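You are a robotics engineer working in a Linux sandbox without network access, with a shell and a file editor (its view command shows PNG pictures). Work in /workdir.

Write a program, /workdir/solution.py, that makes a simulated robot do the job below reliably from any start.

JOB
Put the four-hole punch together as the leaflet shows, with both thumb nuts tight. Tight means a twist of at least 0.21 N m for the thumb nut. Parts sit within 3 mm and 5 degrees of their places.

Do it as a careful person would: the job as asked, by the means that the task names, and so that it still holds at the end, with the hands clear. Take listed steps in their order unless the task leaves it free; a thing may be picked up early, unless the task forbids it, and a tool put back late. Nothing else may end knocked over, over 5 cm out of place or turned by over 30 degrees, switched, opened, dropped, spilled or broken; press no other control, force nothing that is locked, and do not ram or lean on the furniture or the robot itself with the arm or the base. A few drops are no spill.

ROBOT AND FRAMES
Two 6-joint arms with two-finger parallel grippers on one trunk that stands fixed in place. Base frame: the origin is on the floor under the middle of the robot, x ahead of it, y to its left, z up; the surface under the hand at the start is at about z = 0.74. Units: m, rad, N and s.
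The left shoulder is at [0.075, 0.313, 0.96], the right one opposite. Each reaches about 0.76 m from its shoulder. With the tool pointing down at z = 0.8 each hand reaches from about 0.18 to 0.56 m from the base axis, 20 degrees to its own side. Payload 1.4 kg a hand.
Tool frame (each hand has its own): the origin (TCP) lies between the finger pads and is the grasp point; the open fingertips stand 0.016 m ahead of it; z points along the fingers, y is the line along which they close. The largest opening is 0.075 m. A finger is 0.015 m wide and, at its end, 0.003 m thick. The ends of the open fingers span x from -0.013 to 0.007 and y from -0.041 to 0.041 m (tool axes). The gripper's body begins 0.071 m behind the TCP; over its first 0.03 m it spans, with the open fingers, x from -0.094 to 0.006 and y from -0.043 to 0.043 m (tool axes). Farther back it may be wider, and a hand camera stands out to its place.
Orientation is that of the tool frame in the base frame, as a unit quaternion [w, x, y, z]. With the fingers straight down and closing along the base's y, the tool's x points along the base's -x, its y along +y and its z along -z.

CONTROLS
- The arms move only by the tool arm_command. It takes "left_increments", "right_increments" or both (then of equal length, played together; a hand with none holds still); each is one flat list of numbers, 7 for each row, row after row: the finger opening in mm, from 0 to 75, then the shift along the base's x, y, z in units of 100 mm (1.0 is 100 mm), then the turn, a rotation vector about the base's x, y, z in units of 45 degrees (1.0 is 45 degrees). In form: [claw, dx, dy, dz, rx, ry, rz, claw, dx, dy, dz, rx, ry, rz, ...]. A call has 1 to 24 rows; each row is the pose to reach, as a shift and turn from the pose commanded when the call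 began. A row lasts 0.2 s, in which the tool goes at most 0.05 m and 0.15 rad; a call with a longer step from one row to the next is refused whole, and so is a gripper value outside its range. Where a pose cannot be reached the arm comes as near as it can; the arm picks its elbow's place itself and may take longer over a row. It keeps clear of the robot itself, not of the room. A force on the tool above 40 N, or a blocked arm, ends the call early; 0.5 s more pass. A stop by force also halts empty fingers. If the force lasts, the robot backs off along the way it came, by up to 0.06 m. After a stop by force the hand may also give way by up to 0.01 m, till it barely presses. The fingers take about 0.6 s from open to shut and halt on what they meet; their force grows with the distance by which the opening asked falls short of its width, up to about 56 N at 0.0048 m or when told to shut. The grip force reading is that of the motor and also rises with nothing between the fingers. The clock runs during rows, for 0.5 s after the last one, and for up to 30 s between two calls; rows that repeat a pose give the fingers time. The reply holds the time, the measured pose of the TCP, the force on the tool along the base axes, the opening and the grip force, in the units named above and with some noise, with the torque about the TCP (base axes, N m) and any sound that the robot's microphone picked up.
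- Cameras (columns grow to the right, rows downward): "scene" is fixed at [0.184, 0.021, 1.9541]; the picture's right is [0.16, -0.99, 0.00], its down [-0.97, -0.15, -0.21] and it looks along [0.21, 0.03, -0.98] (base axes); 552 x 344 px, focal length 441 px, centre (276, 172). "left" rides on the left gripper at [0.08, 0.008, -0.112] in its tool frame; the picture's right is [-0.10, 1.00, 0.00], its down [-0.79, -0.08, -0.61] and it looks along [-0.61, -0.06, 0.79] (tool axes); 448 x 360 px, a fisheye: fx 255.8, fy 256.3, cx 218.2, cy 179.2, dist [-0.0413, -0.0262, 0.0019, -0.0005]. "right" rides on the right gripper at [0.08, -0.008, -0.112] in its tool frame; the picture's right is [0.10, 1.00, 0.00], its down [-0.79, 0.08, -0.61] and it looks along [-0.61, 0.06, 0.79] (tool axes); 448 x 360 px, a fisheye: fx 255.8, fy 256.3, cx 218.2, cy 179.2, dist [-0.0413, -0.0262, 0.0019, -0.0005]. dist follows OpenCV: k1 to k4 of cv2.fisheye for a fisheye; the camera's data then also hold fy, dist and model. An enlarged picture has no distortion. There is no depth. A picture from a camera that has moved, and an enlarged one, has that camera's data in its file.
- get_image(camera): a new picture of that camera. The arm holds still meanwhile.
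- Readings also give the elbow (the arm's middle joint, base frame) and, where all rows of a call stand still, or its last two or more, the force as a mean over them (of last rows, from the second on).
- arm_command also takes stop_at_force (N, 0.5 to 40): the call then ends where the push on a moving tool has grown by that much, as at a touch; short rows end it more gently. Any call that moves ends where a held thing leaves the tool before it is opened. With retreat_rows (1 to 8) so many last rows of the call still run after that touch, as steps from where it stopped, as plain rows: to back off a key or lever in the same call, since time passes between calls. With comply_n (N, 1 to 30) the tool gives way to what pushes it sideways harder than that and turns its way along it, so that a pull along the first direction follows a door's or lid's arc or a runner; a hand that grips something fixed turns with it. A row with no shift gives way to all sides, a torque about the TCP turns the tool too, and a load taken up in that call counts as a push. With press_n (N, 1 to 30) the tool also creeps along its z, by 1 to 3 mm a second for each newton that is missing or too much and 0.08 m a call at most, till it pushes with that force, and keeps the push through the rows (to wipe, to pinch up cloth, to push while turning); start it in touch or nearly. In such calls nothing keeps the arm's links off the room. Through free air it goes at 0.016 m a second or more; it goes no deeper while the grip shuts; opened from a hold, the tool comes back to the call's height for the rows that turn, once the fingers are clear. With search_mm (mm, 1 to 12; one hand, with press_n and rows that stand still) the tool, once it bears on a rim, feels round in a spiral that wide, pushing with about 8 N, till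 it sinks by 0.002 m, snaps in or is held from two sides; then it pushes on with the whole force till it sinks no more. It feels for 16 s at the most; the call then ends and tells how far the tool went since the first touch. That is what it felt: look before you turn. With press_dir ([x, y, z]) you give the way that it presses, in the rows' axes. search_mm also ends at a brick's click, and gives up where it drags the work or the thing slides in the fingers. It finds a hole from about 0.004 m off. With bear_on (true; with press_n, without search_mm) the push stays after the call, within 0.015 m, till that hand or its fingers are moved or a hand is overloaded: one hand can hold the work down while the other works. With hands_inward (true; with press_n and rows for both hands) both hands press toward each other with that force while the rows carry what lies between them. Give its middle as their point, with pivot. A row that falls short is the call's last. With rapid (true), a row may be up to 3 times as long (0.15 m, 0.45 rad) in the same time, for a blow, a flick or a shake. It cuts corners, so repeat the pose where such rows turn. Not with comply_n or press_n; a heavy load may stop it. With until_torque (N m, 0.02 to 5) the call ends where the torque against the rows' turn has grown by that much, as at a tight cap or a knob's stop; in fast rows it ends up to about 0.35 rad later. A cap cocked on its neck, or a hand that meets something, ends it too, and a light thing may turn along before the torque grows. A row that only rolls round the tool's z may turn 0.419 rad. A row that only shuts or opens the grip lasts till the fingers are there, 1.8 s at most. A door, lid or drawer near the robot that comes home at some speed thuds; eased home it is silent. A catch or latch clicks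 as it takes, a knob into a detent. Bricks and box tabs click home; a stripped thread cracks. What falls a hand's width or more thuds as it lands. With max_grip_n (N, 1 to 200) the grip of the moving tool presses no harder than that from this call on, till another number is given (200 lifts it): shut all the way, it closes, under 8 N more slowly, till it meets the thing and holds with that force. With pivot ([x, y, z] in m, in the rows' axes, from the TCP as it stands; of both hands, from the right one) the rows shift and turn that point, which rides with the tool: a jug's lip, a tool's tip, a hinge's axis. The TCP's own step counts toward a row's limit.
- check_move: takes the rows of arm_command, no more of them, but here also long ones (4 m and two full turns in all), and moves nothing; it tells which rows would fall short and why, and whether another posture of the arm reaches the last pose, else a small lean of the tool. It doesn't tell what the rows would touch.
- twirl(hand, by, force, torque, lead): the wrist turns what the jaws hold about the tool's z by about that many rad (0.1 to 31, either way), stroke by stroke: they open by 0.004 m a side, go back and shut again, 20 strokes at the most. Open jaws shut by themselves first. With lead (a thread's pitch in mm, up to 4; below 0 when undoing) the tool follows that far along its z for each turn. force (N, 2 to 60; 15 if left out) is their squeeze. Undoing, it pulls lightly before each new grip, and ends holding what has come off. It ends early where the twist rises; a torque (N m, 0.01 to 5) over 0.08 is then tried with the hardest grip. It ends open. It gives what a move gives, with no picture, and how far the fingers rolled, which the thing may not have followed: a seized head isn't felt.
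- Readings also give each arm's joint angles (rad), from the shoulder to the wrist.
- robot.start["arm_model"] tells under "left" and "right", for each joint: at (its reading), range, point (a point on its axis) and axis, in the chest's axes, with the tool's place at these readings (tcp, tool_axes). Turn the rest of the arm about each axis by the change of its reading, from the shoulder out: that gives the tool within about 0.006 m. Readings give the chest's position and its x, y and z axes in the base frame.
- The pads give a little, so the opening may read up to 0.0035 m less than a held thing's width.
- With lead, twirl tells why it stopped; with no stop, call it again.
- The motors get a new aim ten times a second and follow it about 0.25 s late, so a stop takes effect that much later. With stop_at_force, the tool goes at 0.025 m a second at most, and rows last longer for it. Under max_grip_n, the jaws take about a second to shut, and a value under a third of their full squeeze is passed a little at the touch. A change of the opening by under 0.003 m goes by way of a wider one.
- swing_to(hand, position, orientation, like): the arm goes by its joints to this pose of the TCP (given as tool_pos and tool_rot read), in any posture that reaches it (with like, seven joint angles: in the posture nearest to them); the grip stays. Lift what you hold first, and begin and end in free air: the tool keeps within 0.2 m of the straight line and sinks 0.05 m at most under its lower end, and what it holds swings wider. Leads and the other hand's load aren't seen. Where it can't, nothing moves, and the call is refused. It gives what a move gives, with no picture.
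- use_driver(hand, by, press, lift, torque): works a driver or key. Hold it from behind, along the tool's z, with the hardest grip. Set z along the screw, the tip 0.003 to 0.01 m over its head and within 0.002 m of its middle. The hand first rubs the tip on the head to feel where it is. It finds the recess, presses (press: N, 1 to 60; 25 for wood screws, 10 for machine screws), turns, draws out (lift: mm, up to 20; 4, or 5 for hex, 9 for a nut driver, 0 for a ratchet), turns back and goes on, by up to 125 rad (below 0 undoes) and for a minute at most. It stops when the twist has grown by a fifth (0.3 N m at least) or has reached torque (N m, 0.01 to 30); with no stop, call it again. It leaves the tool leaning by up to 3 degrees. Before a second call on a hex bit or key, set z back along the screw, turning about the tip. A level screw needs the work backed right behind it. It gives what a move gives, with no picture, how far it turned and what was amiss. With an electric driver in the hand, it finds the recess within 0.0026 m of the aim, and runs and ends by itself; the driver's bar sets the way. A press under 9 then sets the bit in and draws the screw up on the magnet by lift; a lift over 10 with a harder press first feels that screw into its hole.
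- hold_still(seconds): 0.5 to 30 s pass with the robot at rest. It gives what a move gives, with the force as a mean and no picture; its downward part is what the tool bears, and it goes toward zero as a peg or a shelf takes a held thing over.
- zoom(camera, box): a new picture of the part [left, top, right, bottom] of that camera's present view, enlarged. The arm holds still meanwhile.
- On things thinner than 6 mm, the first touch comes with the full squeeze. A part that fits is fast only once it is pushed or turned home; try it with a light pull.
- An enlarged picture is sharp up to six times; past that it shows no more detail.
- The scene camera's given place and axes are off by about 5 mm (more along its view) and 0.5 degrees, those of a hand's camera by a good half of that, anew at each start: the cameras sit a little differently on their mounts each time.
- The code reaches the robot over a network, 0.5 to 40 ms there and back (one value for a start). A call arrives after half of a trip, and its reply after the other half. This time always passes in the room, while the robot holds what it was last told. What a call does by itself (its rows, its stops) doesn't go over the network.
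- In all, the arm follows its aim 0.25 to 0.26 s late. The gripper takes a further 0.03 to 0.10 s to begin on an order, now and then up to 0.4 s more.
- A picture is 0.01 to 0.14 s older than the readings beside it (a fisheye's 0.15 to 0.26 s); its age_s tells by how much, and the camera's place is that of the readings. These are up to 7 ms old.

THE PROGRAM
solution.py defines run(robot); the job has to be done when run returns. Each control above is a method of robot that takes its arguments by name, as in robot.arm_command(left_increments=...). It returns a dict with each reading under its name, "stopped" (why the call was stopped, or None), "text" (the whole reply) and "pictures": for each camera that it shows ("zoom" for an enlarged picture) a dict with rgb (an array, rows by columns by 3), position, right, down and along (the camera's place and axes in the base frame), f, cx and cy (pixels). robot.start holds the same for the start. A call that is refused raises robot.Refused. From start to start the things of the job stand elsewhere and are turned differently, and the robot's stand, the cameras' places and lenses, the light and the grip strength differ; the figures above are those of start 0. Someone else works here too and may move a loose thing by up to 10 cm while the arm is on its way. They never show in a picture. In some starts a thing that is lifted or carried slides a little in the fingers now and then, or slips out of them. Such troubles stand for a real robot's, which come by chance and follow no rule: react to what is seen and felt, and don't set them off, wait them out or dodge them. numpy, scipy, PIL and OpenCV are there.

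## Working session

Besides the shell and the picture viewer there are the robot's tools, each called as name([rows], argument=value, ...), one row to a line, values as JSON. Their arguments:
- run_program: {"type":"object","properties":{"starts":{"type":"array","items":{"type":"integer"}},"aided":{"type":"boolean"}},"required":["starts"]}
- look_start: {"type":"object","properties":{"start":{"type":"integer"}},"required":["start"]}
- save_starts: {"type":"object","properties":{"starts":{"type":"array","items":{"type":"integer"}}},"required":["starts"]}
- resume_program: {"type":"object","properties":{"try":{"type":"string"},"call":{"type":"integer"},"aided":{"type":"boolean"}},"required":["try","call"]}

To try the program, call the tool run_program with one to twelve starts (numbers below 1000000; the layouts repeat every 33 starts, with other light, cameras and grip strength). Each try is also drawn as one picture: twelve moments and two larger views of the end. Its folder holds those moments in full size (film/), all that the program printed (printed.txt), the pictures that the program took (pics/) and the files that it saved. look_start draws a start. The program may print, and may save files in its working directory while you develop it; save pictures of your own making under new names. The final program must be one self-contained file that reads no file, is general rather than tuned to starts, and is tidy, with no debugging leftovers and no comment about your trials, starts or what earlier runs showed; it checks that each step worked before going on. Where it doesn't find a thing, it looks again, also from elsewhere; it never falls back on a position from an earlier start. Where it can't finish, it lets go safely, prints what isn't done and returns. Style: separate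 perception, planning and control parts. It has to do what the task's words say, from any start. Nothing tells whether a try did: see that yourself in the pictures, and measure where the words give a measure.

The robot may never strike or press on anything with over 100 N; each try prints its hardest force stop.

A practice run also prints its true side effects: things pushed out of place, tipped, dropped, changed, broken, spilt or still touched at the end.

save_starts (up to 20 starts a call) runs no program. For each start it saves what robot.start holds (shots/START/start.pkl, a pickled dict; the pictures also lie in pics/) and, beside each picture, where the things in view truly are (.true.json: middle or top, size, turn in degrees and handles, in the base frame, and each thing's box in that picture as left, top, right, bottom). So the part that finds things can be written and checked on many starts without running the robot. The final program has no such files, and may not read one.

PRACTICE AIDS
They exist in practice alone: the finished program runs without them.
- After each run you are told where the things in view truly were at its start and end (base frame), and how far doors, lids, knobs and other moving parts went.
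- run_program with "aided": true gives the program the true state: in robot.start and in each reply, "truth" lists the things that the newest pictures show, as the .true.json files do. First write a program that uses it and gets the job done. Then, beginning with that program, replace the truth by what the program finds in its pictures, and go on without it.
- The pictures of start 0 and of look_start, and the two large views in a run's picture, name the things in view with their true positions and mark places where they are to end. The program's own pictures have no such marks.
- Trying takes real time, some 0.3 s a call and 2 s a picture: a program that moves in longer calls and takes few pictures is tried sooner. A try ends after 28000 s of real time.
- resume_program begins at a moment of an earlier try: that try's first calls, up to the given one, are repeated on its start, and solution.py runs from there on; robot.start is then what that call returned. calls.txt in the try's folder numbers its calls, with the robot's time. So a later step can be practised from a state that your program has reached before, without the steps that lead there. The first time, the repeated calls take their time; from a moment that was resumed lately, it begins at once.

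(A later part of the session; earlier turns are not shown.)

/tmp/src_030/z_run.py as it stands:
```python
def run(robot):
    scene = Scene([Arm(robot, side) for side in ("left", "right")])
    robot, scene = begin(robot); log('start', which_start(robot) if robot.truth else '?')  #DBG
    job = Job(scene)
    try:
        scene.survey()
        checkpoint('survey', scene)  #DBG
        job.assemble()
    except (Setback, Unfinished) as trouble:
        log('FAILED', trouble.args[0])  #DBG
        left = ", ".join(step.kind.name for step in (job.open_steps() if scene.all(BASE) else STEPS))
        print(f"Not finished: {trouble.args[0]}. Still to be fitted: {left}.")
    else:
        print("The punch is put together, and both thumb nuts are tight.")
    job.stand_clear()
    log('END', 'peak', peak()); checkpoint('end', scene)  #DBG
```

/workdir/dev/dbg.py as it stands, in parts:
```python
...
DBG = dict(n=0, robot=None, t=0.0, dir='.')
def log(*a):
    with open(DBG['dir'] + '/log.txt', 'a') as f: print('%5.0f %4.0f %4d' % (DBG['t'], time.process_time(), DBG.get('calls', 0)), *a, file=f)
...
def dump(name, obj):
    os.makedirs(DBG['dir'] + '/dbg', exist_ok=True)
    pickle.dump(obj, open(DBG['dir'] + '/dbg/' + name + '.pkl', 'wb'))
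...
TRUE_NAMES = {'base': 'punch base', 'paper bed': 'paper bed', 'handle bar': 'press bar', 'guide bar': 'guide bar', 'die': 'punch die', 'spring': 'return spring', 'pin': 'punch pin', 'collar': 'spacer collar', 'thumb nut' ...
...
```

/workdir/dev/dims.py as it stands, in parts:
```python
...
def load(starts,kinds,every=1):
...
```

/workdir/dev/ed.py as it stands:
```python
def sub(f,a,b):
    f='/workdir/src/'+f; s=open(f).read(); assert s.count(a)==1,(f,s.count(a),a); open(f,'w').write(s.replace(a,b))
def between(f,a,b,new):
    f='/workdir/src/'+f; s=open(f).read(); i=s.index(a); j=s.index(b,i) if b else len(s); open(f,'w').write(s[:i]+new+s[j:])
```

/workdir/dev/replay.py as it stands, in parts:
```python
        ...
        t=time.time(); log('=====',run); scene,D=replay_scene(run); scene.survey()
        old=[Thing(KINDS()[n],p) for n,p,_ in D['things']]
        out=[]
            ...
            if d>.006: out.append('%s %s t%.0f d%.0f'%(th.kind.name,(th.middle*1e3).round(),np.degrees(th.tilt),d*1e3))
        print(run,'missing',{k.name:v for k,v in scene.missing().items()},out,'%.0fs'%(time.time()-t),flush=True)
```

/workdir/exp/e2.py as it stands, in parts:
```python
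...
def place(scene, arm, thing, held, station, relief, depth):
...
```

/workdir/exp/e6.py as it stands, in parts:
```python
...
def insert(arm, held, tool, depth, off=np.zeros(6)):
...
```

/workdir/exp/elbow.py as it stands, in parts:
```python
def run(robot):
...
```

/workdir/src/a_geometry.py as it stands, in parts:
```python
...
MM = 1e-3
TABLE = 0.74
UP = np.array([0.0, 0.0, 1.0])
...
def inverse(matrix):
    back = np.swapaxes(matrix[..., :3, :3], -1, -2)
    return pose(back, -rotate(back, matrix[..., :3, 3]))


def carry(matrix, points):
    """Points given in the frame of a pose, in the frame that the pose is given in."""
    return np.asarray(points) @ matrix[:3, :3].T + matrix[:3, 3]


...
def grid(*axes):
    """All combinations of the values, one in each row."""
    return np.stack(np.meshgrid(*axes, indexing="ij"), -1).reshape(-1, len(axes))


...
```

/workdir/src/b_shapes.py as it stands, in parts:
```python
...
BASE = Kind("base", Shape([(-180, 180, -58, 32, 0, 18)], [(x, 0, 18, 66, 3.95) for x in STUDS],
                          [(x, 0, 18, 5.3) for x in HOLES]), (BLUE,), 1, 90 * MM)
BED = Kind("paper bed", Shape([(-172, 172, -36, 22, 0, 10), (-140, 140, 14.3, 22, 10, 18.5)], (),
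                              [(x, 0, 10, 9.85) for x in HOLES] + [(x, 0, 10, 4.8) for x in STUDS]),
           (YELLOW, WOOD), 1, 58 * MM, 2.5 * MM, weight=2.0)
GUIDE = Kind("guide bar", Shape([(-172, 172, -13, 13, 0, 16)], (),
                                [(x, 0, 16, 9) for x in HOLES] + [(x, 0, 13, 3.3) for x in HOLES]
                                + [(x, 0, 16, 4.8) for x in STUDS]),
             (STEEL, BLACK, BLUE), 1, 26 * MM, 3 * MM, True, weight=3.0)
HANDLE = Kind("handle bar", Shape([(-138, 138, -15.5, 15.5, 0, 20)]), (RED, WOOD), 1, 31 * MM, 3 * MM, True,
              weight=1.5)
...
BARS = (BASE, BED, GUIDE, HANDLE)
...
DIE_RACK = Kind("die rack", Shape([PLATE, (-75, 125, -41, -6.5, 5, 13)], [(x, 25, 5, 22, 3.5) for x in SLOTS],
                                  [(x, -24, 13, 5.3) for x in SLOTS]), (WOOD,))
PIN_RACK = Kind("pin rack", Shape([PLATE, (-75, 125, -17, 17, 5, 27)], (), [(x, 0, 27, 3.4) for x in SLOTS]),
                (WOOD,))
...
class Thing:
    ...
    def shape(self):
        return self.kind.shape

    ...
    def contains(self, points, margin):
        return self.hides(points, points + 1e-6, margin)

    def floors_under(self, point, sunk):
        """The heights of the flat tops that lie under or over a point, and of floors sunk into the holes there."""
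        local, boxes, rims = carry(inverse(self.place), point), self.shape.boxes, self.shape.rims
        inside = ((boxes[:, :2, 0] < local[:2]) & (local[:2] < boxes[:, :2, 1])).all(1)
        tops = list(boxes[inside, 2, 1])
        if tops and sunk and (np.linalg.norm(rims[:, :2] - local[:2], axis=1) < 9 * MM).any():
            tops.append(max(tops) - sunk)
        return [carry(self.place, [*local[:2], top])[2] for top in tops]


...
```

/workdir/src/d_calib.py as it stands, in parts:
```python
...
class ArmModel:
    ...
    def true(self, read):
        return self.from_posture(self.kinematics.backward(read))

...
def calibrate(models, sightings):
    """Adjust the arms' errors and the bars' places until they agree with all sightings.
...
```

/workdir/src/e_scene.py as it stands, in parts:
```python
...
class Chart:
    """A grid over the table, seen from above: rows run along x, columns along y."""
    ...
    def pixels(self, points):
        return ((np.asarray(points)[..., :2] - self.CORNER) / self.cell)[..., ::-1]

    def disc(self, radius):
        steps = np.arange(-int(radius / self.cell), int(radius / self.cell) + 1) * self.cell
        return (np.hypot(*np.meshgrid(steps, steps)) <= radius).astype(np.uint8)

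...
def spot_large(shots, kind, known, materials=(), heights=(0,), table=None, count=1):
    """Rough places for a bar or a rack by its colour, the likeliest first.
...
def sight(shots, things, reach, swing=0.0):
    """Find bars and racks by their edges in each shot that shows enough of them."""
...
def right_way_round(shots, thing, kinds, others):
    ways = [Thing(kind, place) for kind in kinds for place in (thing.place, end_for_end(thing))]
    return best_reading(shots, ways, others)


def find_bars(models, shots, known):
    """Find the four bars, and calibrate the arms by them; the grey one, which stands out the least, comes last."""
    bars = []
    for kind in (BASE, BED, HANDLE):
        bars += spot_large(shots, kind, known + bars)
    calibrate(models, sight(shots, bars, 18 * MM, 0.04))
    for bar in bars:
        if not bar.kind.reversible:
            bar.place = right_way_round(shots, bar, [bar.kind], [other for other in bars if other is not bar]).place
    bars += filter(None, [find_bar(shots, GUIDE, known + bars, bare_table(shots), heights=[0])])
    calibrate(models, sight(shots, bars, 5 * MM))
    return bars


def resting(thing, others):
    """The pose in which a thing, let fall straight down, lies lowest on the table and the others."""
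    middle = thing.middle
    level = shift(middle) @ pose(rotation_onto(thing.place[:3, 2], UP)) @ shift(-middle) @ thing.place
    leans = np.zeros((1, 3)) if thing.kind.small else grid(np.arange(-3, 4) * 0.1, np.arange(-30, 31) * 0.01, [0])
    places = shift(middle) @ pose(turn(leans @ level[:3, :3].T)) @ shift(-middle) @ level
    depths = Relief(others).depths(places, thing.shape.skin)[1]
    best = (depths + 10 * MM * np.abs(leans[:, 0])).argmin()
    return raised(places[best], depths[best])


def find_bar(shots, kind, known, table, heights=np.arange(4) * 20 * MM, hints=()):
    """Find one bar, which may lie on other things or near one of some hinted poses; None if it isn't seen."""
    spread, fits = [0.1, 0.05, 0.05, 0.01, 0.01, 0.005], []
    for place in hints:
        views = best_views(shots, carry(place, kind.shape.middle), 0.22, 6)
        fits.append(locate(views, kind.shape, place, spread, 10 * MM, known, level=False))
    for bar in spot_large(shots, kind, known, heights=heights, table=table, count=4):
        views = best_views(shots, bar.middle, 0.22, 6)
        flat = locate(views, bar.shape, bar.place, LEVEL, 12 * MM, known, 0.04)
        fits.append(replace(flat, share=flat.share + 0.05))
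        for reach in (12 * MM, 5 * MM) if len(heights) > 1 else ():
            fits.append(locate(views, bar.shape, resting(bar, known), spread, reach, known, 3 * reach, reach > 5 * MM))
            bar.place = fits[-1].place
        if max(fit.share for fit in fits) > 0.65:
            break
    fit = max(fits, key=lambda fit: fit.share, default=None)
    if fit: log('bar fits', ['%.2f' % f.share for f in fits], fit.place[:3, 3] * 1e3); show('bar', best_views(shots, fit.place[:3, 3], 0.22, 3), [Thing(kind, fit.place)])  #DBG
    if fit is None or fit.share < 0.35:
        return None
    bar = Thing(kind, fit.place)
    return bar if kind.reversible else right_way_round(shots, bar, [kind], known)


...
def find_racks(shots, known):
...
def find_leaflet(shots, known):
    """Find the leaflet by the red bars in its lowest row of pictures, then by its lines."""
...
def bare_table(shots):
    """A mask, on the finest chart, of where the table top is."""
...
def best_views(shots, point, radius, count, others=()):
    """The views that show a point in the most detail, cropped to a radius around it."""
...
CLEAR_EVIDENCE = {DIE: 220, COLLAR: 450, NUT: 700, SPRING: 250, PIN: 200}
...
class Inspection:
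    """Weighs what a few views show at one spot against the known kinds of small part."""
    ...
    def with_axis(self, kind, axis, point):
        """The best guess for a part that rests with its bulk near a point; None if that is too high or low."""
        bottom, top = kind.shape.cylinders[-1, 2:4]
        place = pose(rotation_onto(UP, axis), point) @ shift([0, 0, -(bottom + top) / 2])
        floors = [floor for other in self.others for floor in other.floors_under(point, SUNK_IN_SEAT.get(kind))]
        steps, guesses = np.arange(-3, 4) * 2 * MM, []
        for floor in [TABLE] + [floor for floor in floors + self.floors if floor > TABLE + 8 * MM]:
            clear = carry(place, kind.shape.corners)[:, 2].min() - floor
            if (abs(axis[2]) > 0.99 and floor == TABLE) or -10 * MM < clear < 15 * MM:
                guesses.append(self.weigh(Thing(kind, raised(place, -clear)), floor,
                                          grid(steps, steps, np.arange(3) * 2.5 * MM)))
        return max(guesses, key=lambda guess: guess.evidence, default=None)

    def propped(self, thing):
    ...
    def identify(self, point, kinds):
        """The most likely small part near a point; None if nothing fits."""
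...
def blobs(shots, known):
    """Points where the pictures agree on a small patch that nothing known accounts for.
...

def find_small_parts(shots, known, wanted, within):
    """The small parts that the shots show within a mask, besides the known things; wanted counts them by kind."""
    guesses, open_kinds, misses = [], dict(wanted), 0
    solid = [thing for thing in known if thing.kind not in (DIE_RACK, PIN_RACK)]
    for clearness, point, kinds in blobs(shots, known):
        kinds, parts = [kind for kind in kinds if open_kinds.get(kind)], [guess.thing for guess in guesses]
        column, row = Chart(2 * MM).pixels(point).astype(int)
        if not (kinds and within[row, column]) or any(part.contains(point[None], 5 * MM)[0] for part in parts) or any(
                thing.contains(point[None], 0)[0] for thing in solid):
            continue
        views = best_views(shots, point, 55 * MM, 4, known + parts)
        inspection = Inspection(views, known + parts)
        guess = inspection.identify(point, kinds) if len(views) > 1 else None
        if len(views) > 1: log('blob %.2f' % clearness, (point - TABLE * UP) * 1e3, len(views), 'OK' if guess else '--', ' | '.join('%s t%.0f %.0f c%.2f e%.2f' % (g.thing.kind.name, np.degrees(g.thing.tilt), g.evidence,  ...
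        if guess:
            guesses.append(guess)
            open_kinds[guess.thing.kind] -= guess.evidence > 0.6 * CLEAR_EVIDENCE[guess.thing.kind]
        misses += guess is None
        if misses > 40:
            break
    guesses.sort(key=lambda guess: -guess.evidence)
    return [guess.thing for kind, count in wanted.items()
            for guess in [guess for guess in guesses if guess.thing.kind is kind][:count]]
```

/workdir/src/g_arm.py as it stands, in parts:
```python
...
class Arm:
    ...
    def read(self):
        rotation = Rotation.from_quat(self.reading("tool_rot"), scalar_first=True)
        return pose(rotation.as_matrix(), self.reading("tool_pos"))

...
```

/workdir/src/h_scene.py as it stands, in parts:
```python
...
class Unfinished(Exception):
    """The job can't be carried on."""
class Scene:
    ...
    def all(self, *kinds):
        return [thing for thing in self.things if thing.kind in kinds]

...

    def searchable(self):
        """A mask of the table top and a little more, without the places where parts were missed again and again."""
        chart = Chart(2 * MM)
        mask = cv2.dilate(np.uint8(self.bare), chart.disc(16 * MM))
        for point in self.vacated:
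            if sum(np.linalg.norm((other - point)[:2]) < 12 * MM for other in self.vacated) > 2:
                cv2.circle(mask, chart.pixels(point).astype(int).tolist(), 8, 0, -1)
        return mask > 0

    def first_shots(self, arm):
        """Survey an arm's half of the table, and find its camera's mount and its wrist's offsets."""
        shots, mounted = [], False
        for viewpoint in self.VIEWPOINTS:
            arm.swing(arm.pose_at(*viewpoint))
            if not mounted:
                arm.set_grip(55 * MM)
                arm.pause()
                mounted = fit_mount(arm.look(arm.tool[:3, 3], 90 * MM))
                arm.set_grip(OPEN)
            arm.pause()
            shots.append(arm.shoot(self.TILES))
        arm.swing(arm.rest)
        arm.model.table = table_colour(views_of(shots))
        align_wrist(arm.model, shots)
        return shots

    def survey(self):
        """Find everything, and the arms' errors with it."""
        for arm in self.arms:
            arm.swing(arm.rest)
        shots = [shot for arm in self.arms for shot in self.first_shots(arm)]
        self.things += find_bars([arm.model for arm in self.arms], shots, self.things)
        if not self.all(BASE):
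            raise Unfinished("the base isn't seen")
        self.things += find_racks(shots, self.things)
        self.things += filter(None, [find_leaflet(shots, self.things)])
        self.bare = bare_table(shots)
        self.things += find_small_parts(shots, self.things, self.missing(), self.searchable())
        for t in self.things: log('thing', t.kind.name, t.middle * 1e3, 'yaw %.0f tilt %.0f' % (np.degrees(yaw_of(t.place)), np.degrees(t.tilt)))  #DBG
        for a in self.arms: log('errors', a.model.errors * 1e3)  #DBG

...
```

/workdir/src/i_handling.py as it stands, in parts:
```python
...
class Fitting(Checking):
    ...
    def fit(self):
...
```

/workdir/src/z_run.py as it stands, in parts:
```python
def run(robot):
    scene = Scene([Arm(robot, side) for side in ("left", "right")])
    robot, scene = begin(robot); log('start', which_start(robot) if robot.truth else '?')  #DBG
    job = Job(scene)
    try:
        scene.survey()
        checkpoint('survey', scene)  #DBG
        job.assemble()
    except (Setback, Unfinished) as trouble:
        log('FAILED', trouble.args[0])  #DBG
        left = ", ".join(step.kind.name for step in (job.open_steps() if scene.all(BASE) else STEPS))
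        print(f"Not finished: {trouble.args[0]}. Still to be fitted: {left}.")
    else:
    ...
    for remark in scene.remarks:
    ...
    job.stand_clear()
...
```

```bash
cd /workdir/dev; python3 - <<'E'
from ed import *
between('e_scene.py','def find_bars(','def resting(','''def find_coloured_bars(models, shots, known):
    """Find the three bars that stand out by their colour, and calibrate the arms by them."""
    bars = []
    for kind in (BASE, BED, HANDLE):
        bars += spot_large(shots, kind, known + bars)
    calibrate(models, sight(shots, bars, 18 * MM, 0.04))
    for bar in bars:
        if not bar.kind.reversible:
            bar.place = right_way_round(shots, bar, [bar.kind], [other for other in bars if other is not bar]).place
    calibrate(models, sight(shots, bars, 5 * MM))
    return bars


''')
sub('e_scene.py','''        fits.append(replace(flat, share=flat.share + 0.05))
''','''        if np.mean([other.contains(carry(flat.place, bar.shape.skin), 0) for other in known], 1).max() < 0.1:
            fits.append(replace(flat, share=flat.share + 0.05))
''')
sub('e_scene.py','if max(fit.share for fit in fits) > 0.65:','if any(fit.share > 0.6 for fit in fits):')
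sub('h_scene.py','''        self.things += find_bars([arm.model for arm in self.arms], shots, self.things)
        if not self.all(BASE):
            raise Unfinished("the base isn't seen")
        self.things += find_racks(shots, self.things)
        self.things += filter(None, [find_leaflet(shots, self.things)])
        self.bare = bare_table(shots)
''','''        models = [arm.model for arm in self.arms]
        self.things += find_coloured_bars(models, shots, self.things)
        if not self.all(BASE):
            raise Unfinished("the base isn't seen")
        self.bare = bare_table(shots)
        self.things += filter(None, [find_leaflet(shots, self.things)])
        self.things += filter(None, [find_bar(shots, GUIDE, self.things, self.bare, heights=[0])])
        calibrate(models, sight(shots, self.all(*BARS), 6 * MM))
        self.things += find_racks(shots, self.things)
''')
E
python3 - <<'E'
import sys,json; sys.path.insert(0,'/workdir/dev'); import surv
out={}
for s in range(20):
    try: out[s]=surv.load(s)[3]
    except Exception as e: print(s,e)
json.dump(out,open('/workdir/dev/truths.json','w')); print({s:len(v) for s,v in out.items()})
E
python3 - <<'E'
s=open('/workdir/dev/replay.py').read()
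i=s.index("        old=[Thing"); j=s.index("        print(run,")
s=s[:i]+'''        T=json.load(open('/workdir/dev/truths.json'))[run.split('start')[1]]; out=[]; used=[]
        for th in scene.things:
            c=[x for x in T if x['name']==TRUE_NAMES.get(th.kind.name)]
            if th.kind is BASE or not c: continue
            x=min(c,key=lambda x:np.linalg.norm(x['centre']-th.middle)); d=np.linalg.norm(x['centre']-th.middle); used.append(x)
            if d>.014 and len(c)==th.kind.count: out.append('%s %s t%.0f d%.0f'%(th.kind.name,(th.middle*1e3).round(),np.degrees(th.tilt),d*1e3))
        out+=['NOT %s %s t%s'%(x['name'],x['centre'],x.get('tilt')) for x in T if x['name'] in TRUE_NAMES.values() and x['name']!='punch base' and not any(np.linalg.norm(x['centre']-th.middle)<.02 for th in scene.things)]
'''+s[j:]
open('/workdir/dev/replay.py','w').write(s)
E
cd /workdir; rm -f /tmp/w/log.txt /tmp/w2/log.txt
(OMP_NUM_THREADS=1 python3 dev/replay.py 030_start{2,7,18,5,0,1} > /tmp/r1.txt 2>&1 &  WDIR=/tmp/w2 OMP_NUM_THREADS=1 python3 dev/replay.py 030_start{3,8,9,11,12,16} > /tmp/r2.txt 2>&1; wait); cat /tmp/r1.txt /tmp/r2.txt; grep -hE "spot guide|bar fits" /tmp/w/log.txt /tmp/w2/log.txt | cut -c17-
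```

```text
1 [Errno 2] No such file or directory: '/workdir/runs/018_start1/dbg/survey.pkl'
3 [Errno 2] No such file or directory: '/workdir/runs/018_start3/dbg/survey.pkl'
4 [Errno 2] No such file or directory: '/workdir/runs/018_start4/dbg/survey.pkl'
5 [Errno 2] No such file or directory: '/workdir/runs/018_start5/dbg/survey.pkl'
6 [Errno 2] No such file or directory: '/workdir/runs/018_start6/dbg/survey.pkl'
8 [Errno 2] No such file or directory: '/workdir/runs/018_start8/dbg/survey.pkl'
9 [Errno 2] No such file or directory: '/workdir/runs/018_start9/dbg/survey.pkl'
12 [Errno 2] No such file or directory: '/workdir/runs/018_start12/dbg/survey.pkl'
13 [Errno 2] No such file or directory: '/workdir/runs/018_start13/dbg/survey.pkl'
14 [Errno 2] No such file or directory: '/workdir/runs/018_start14/dbg/survey.pkl'
15 [Errno 2] No such file or directory: '/workdir/runs/018_start15/dbg/survey.pkl'
19 [Errno 2] No such file or directory: '/workdir/runs/018_start19/dbg/survey.pkl'
{0: 16, 2: 16, 7: 16, 10: 16, 11: 17, 16: 16, 17: 16, 18: 16}
030_start2 missing {} ['die [484.  67. 748.] t0 d162', 'NOT punch die [0.401, 0.342, 0.749] t90'] 52s
030_start7 missing {} [] 30s
030_start18 missing {} [] 28s
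Traceback (most recent call last):
  File "/workdir/dev/replay.py", line 23, in <module>
    T=json.load(open('/workdir/dev/truths.json'))[run.split('start')[1]]; out=[]; used=[]
      ~~~~~~~~~~~~~~~~~~~~~~~~~~~~~~~~~~~~~~~~~~~^^^^^^^^^^^^^^^^^^^^^^^
KeyError: '5'
Traceback (most recent call last):
  File "/workdir/dev/replay.py", line 23, in <module>
    T=json.load(open('/workdir/dev/truths.json'))[run.split('start')[1]]; out=[]; used=[]
      ~~~~~~~~~~~~~~~~~~~~~~~~~~~~~~~~~~~~~~~~~~~^^^^^^^^^^^^^^^^^^^^^^^
KeyError: '3'
spot guide bar 0.63 [418. -38.] -90
spot guide bar 0.62 [ 448. -290.] 0
bar fits ['0.66'] [ 447.7 -288.7  740. ]
spot guide bar 0.73 [454.  34.] -84
spot guide bar 0.69 [ 490. -176.] 0
bar fits ['0.70'] [ 489.5 -176.3  740. ]
spot guide bar 0.67 [ 448. -326.] -3
bar fits ['0.88'] [ 444.7 -325.2  740. ]
spot guide bar 0.59 [ 484. -188.] -3
bar fits ['0.60'] [ 478.6 -187.   740. ]
spot guide bar 0.73 [ 418. -230.] -3
bar fits ['0.69'] [ 420.5 -231.5  740. ]
```

```bash
cd /workdir; python3 - <<'E'
import json,glob,numpy as np,pickle
out={}
for s in range(20):
    T=[]
    for f in glob.glob('/workdir/shots/%d/pics/*.true.json'%s)+glob.glob('/workdir/shots/%d/*.true.json'%s):
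        j=json.load(open(f)); T+=j if isinstance(j,list) else j.get('things',[])
    T+=json.load(open('/workdir/dev/truths.json')).get(str(s),[])
    U=[]
    for t in T:
        if not any(u['name']==t['name'] and np.linalg.norm(np.subtract(u['centre'],t['centre']))<.004 for u in U): U.append(t)
    out[s]=U
json.dump(out,open('/workdir/dev/truths.json','w')); print({s:len(v) for s,v in out.items()})
E
grep -E "blob" /tmp/w/log.txt | head -70 | grep -E "OK|\[ ?(39|40|41)[0-9]\. +(33|34|35)" | cut -c17-170 | head -30; grep -E "blob.*\[ ?(39|40|41)[0-9]\. +(33|34|35)" runs/030_start2/log.txt | head -3 | cut -c1-200; grep "thing die" runs/030_start2/log.txt
```

```text
{0: 16, 1: 16, 2: 16, 3: 16, 4: 16, 5: 16, 6: 16, 7: 16, 8: 16, 9: 16, 10: 16, 11: 17, 12: 16, 13: 16, 14: 16, 15: 16, 16: 16, 17: 16, 18: 16, 19: 16}
blob 0.89 [352. 427.   6.] 4 OK collar t0 758 c0.87 e0.73 | pin t180 214 c0.64 e0.38 | die t180 209 c0.07 e0.55
blob 0.85 [589. 244.   6.] 4 OK collar t0 733 c0.82 e0.67 | pin t180 198 c0.59 e0.32 | die t0 132 c0.09 e0.48
blob 0.84 [397. 415.  12.] 4 OK spring t0 303 c0.77 e0.65 | thumb nut t180 17 c-0.08 e0.43 | thumb nut t0 12 c-0.08 e0.42
blob 0.82 [ 364. -389.   12.] 4 OK thumb nut t18 626 c0.67 e0.53 | thumb nut t19 588 c0.66 e0.49 | thumb nut t14 567 c0.63 e0.52
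blob 0.79 [ 334. -533.    6.] 4 OK thumb nut t0 1056 c0.93 e0.74 | thumb nut t180 907 c0.93 e0.57 | spring t0 349 c0.93 e0.31
blob 0.76 [247. -32.  17.] 4 OK die t0 419 c0.61 e0.62 | die t180 361 c0.54 e0.58
blob 0.74 [ 541. -197.   43.] 4 OK pin t0 343 c0.51 e0.59 | die t0 -81 c-0.02 e0.26 | die t180 -114 c-0.04 e0.22
blob 0.74 [ 682. -470.   43.] 4 OK pin t0 325 c0.45 e0.53 | die t0 -113 c-0.10 e0.22 | die t180 -131 c-0.07 e0.21
blob 0.73 [ 241. -398.   43.] 4 OK pin t0 383 c0.55 e0.59 | die t0 -87 c-0.04 e0.25 | die t180 -121 c-0.06 e0.23
blob 0.70 [688. 322.  12.] 4 OK spring t0 254 c0.53 e0.61
blob 0.69 [325. 106.  17.] 4 OK die t0 305 c0.58 e0.53 | die t180 210 c0.42 e0.48
blob 0.68 [364. 301.  17.] 4 OK spring t0 323 c0.73 e0.48 | spring t7 305 c0.71 e0.46 | spring t12 293 c0.70 e0.44
blob 0.67 [ 652. -368.   43.] 4 OK pin t0 295 c0.35 e0.59 | die t0 -85 c-0.04 e0.25 | die t180 -95 c-0.07 e0.25
blob 0.65 [295. 166.  17.] 4 OK die t0 353 c0.55 e0.58 | die t180 284 c0.47 e0.51
blob 0.65 [397. 346.  17.] 4 OK die t84 102 c0.33 e0.36 | die t0 95 c0.35 e0.31 | die t102 90 c0.35 e0.35
blob 0.61 [304.  55.  17.] 4 OK spring t0 328 c0.78 e0.64
blob 0.53 [ 490. -203.   23.] 4 OK die t0 106 c0.20 e0.54 | die t23 83 c0.20 e0.50 | die t108 72 c0.20 e0.43
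blob 0.49 [ 418. -212.   12.] 4 OK die t0 94 c0.22 e0.41 | die t14 89 c0.23 e0.48 | die t180 64 c0.18 e0.44
blob 0.42 [484.  61.  61.] 4 OK die t0 188 c0.53 e1.00 | die t180 174 c0.54 e0.69
blob 0.82 [301. 109.   6.] 4 OK collar t0 683 c0.80 e0.72 | die t0 200 c0.17 e0.58 | pin t180 177 c0.60 e0.35
blob 0.80 [307. 370.   6.] 4 OK collar t0 786 c0.85 e0.73 | die t180 207 c0.17 e0.52 | pin t180 171 c0.59 e0.31
blob 0.78 [514. 538.  12.] 4 OK spring t0 364 c0.88 e0.69 | thumb nut t180 150 c0.04 e0.49 | thumb nut t0 76 c0.08 e0.39
blob 0.77 [502. 343.  12.] 4 OK spring t0 363 c0.85 e0.53 | thumb nut t180 39 c0.09 e0.33 | thumb nut t0 -39 c0.08 e0.23
blob 0.75 [ 439. -452.   12.] 4 OK thumb nut t0 970 c0.96 e0.71 | thumb nut t180 808 c0.95 e0.53 | spring t0 330 c0.96 e0.26
blob 0.74 [388. 376.  12.] 4 OK spring t0 303 c0.82 e0.59 | thumb nut t180 133 c0.20 e0.36 | thumb nut t0 114 c0.21 e0.33
blob 0.72 [ 421. -311.   12.] 4 OK thumb nut t27 697 c0.89 e0.43 | thumb nut t19 656 c0.85 e0.40 | thumb nut t0 553 c0.76 e0.35
blob 0.70 [ 661. -341.   43.] 4 OK pin t0 307 c0.39 e0.57 | die t0 -116 c-0.10 e0.21 | die t180 -116 c-0.07 e0.22
blob 0.69 [595. 220.  17.] 4 OK die t0 306 c0.53 e0.55 | die t180 182 c0.45 e0.42
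blob 0.67 [367. 148.  12.] 4 OK spring t0 309 c0.76 e0.62
blob 0.65 [ 397. -407.   50.] 4 OK pin t0 160 c0.36 e0.39 | pin t24 71 c0.39 e0.31 | pin t26 51 c0.34 e0.29
   67   29  108 blob 0.60 [397. 346.  17.] 4 OK die t107 101 c0.37 e0.36 | die t0 89 c0.35 e0.30 | die t82 86 c0.34 e0.33
  328   73  291 blob 0.62 [397. 343.  12.] 4 OK die t86 111 c0.37 e0.36 | die t108 97 c0.38 e0.36 | die t82 92 c0.38 e0.33
  444   96  408 blob 0.64 [397. 346.  17.] 4 OK die t0 136 c0.35 e0.36 | die t88 123 c0.36 e0.37 | die t96 110 c0.41 e0.34
   67   59  108 thing die rack [440.9 281.4 751. ] yaw 1 tilt 0
   67   59  108 thing die [250.2 -30.  750.8] yaw -0 tilt 0
   67   59  108 thing die [293.4 164.5 749.1] yaw -0 tilt 0
   67   59  108 thing die [325.3 108.6 751.2] yaw 0 tilt 0
   67   59  108 thing die [485.7 -47.9 749.1] yaw 180 tilt 90
```

```bash
cd /workdir/dev; python3 - <<'E'
from ed import *
sub('b_shapes.py','''    def floors_under(''','''    def fills(self, point):
        """Whether a point lies inside one of the thing's boxes."""
        local, boxes = carry(inverse(self.place), point), self.shape.boxes
        return ((boxes[..., 0] < local) & (local < boxes[..., 1])).all(1).any()

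    def floors_under(''')
sub('e_scene.py','''                                          grid(steps, steps, np.arange(3) * 2.5 * MM)))
        return max(''','''                                          grid(steps, steps, np.arange(3) * 2.5 * MM)))
        guesses = [guess for guess in guesses if not any(other.fills(guess.thing.bulk) for other in self.others)]
        return max(''')
between('e_scene.py','def find_small_parts(',None,'''def find_small_parts(shots, known, wanted, chances):
    """The small parts that the shots show besides the known things; wanted counts them by kind.

    The chances, on the finest chart, tell how likely a part is at each place.
    """
    found, open_kinds, misses = [], dict(wanted), 0
    solid = [thing for thing in known if thing.kind not in (DIE_RACK, PIN_RACK)]
    for clearness, point, kinds in blobs(shots, known):
        kinds, parts = [kind for kind in kinds if open_kinds.get(kind)], [thing for _, thing in found]
        column, row = Chart(2 * MM).pixels(point).astype(int)
        chance = chances[row, column]
        if not (kinds and chance) or any(part.contains(point[None], 5 * MM)[0] for part in parts) or any(
                thing.contains(point[None], 0)[0] for thing in solid):
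            continue
        views = best_views(shots, point, 55 * MM, 4, known + parts)
        inspection = Inspection(views, known + parts)
        guess = inspection.identify(point, kinds) if len(views) > 1 else None
        if len(views) > 1: log('blob %.2f' % clearness, (point - TABLE * UP) * 1e3, len(views), 'OK' if guess else '--', ' | '.join('%s t%.0f %.0f c%.2f e%.2f' % (g.thing.kind.name, np.degrees(g.thing.tilt), g.evidence, g.colour, g.edges) for g in inspection.ranking[:3]))  #DBG
        if guess:
            found.append((guess.evidence * clearness * chance, guess.thing))
            open_kinds[guess.thing.kind] -= guess.evidence * chance > 0.6 * CLEAR_EVIDENCE[guess.thing.kind]
        misses += guess is None
        if misses > 40:
            break
    found.sort(key=lambda pair: -pair[0])
    return [thing for kind, count in wanted.items() for thing in [part for _, part in found if part.kind is kind][:count]]
''')
between('h_scene.py','    def searchable(self):','    def first_shots(','''    def chances(self):
        """How likely a part is at each place: on the table top and a little more, and less where one was missed."""
        chart = Chart(2 * MM)
        chances = np.float32(cv2.dilate(np.uint8(self.bare), chart.disc(10 * MM)))
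        for point in self.vacated:
            chances *= 1 - 0.55 * cv2.circle(0 * chances, chart.pixels(point).astype(int).tolist(), 7, 1, -1)
        return chances * (chances > 0.05)

''')
s=open('/workdir/src/h_scene.py').read().replace('self.searchable()','self.chances()'); open('/workdir/src/h_scene.py','w').write(s)
E
cd /workdir; rm -f /tmp/w/log.txt /tmp/w2/log.txt
(OMP_NUM_THREADS=1 python3 dev/replay.py 030_start{2,7,18,5,0,1} > /tmp/r1.txt 2>&1 &  WDIR=/tmp/w2 OMP_NUM_THREADS=1 python3 dev/replay.py 030_start{3,8,9,11,12,16} > /tmp/r2.txt 2>&1; wait); cat /tmp/r1.txt /tmp/r2.txt; grep -hE "bar fits" /tmp/w/log.txt /tmp/w2/log.txt | cut -c17-
```

```text
030_start2 missing {} [] 43s
030_start7 missing {} [] 30s
030_start18 missing {} [] 33s
030_start5 missing {} [] 30s
030_start0 missing {} [] 44s
030_start1 missing {} [] 36s
030_start3 missing {} [] 23s
030_start8 missing {'pin': 1} ['NOT punch pin [0.638, -0.161, 0.764] t0'] 35s
030_start9 missing {} [] 55s
030_start11 missing {} [] 24s
030_start12 missing {} [] 35s
030_start16 missing {'collar': 1} ['NOT spacer collar [0.185, 0.1, 0.746] t0'] 52s
bar fits ['0.66'] [ 447.7 -288.7  740. ]
bar fits ['0.70'] [ 489.5 -176.3  740. ]
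bar fits ['0.88'] [ 444.7 -325.2  740. ]
bar fits ['0.60'] [ 478.6 -187.   740. ]
bar fits ['0.50'] [ 469.  -183.4  740. ]
bar fits ['0.75'] [ 360.2 -350.6  740. ]
bar fits ['0.69'] [ 420.5 -231.5  740. ]
bar fits ['0.62'] [ 488.4 -275.3  740. ]
bar fits ['0.70'] [ 493.3 -277.2  740. ]
bar fits ['0.77'] [ 439.8 -391.8  740. ]
bar fits ['0.67'] [ 460.4 -237.8  740. ]
bar fits ['0.84'] [ 371.2 -495.5  740. ]
```

```bash
cd /workdir && ls && wc -l src/*.py && cat build.py && ls dev
```

```text
build.py
dev
exp
pics
runs
shots
solution.py
src
start0
   197 src/a_geometry.py
   296 src/b_shapes.py
   312 src/c_vision.py
   156 src/d_calib.py
   486 src/e_scene.py
   104 src/e_vclose.py
   342 src/f_plan.py
   230 src/g_arm.py
   147 src/h_scene.py
   415 src/i_handling.py
   122 src/j_nuts.py
   135 src/y_job.py
    18 src/z_run.py
  2960 total
import glob,re,sys
dbg='final' not in sys.argv
files=[a for a in sys.argv[1:] if a.endswith('.py')]
src=sorted(glob.glob('/workdir/src/[a-y]_*.py'))+(files or ['/workdir/src/z_run.py'])
out=[]
for f in src:
    L=[l for l in open(f).read().rstrip('\n').split('\n') if not re.match(r'from [a-z]_\w+ import',l) and (dbg or not l.endswith('#DBG'))]
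    out.append('\n'.join(L).strip('\n'))
    if dbg and len(out)==1: out.append(open('/workdir/dev/dbg.py').read())
s='\n\n\n'.join(out)+'\n'
open('/workdir/solution.py','w').write(s); compile(s,'solution.py','exec'); print(len(s.split('\n')),'lines')
__pycache__
boot.py
boot2.py
cal1.py
cal2.py
cal3.py
cal4.py
cal5.py
calv.py
close.py
dbg.py
dims.py
ed.py
err1.py
err2.py
err3.py
ev.sh
fake.py
feelsim.py
fing.py
fit0.py
gam.py
guard.py
kin.py
lib.py
meas.py
meas2.py
miss.py
mos.py
par.sh
pfit.py
pic.py
plan.py
plot.py
refs.py
replay.py
shapefit.py
sheet.py
small.py
snd.py
starts.json
surv.py
trunk.py
truth.py
truths.json
vis0.py
```

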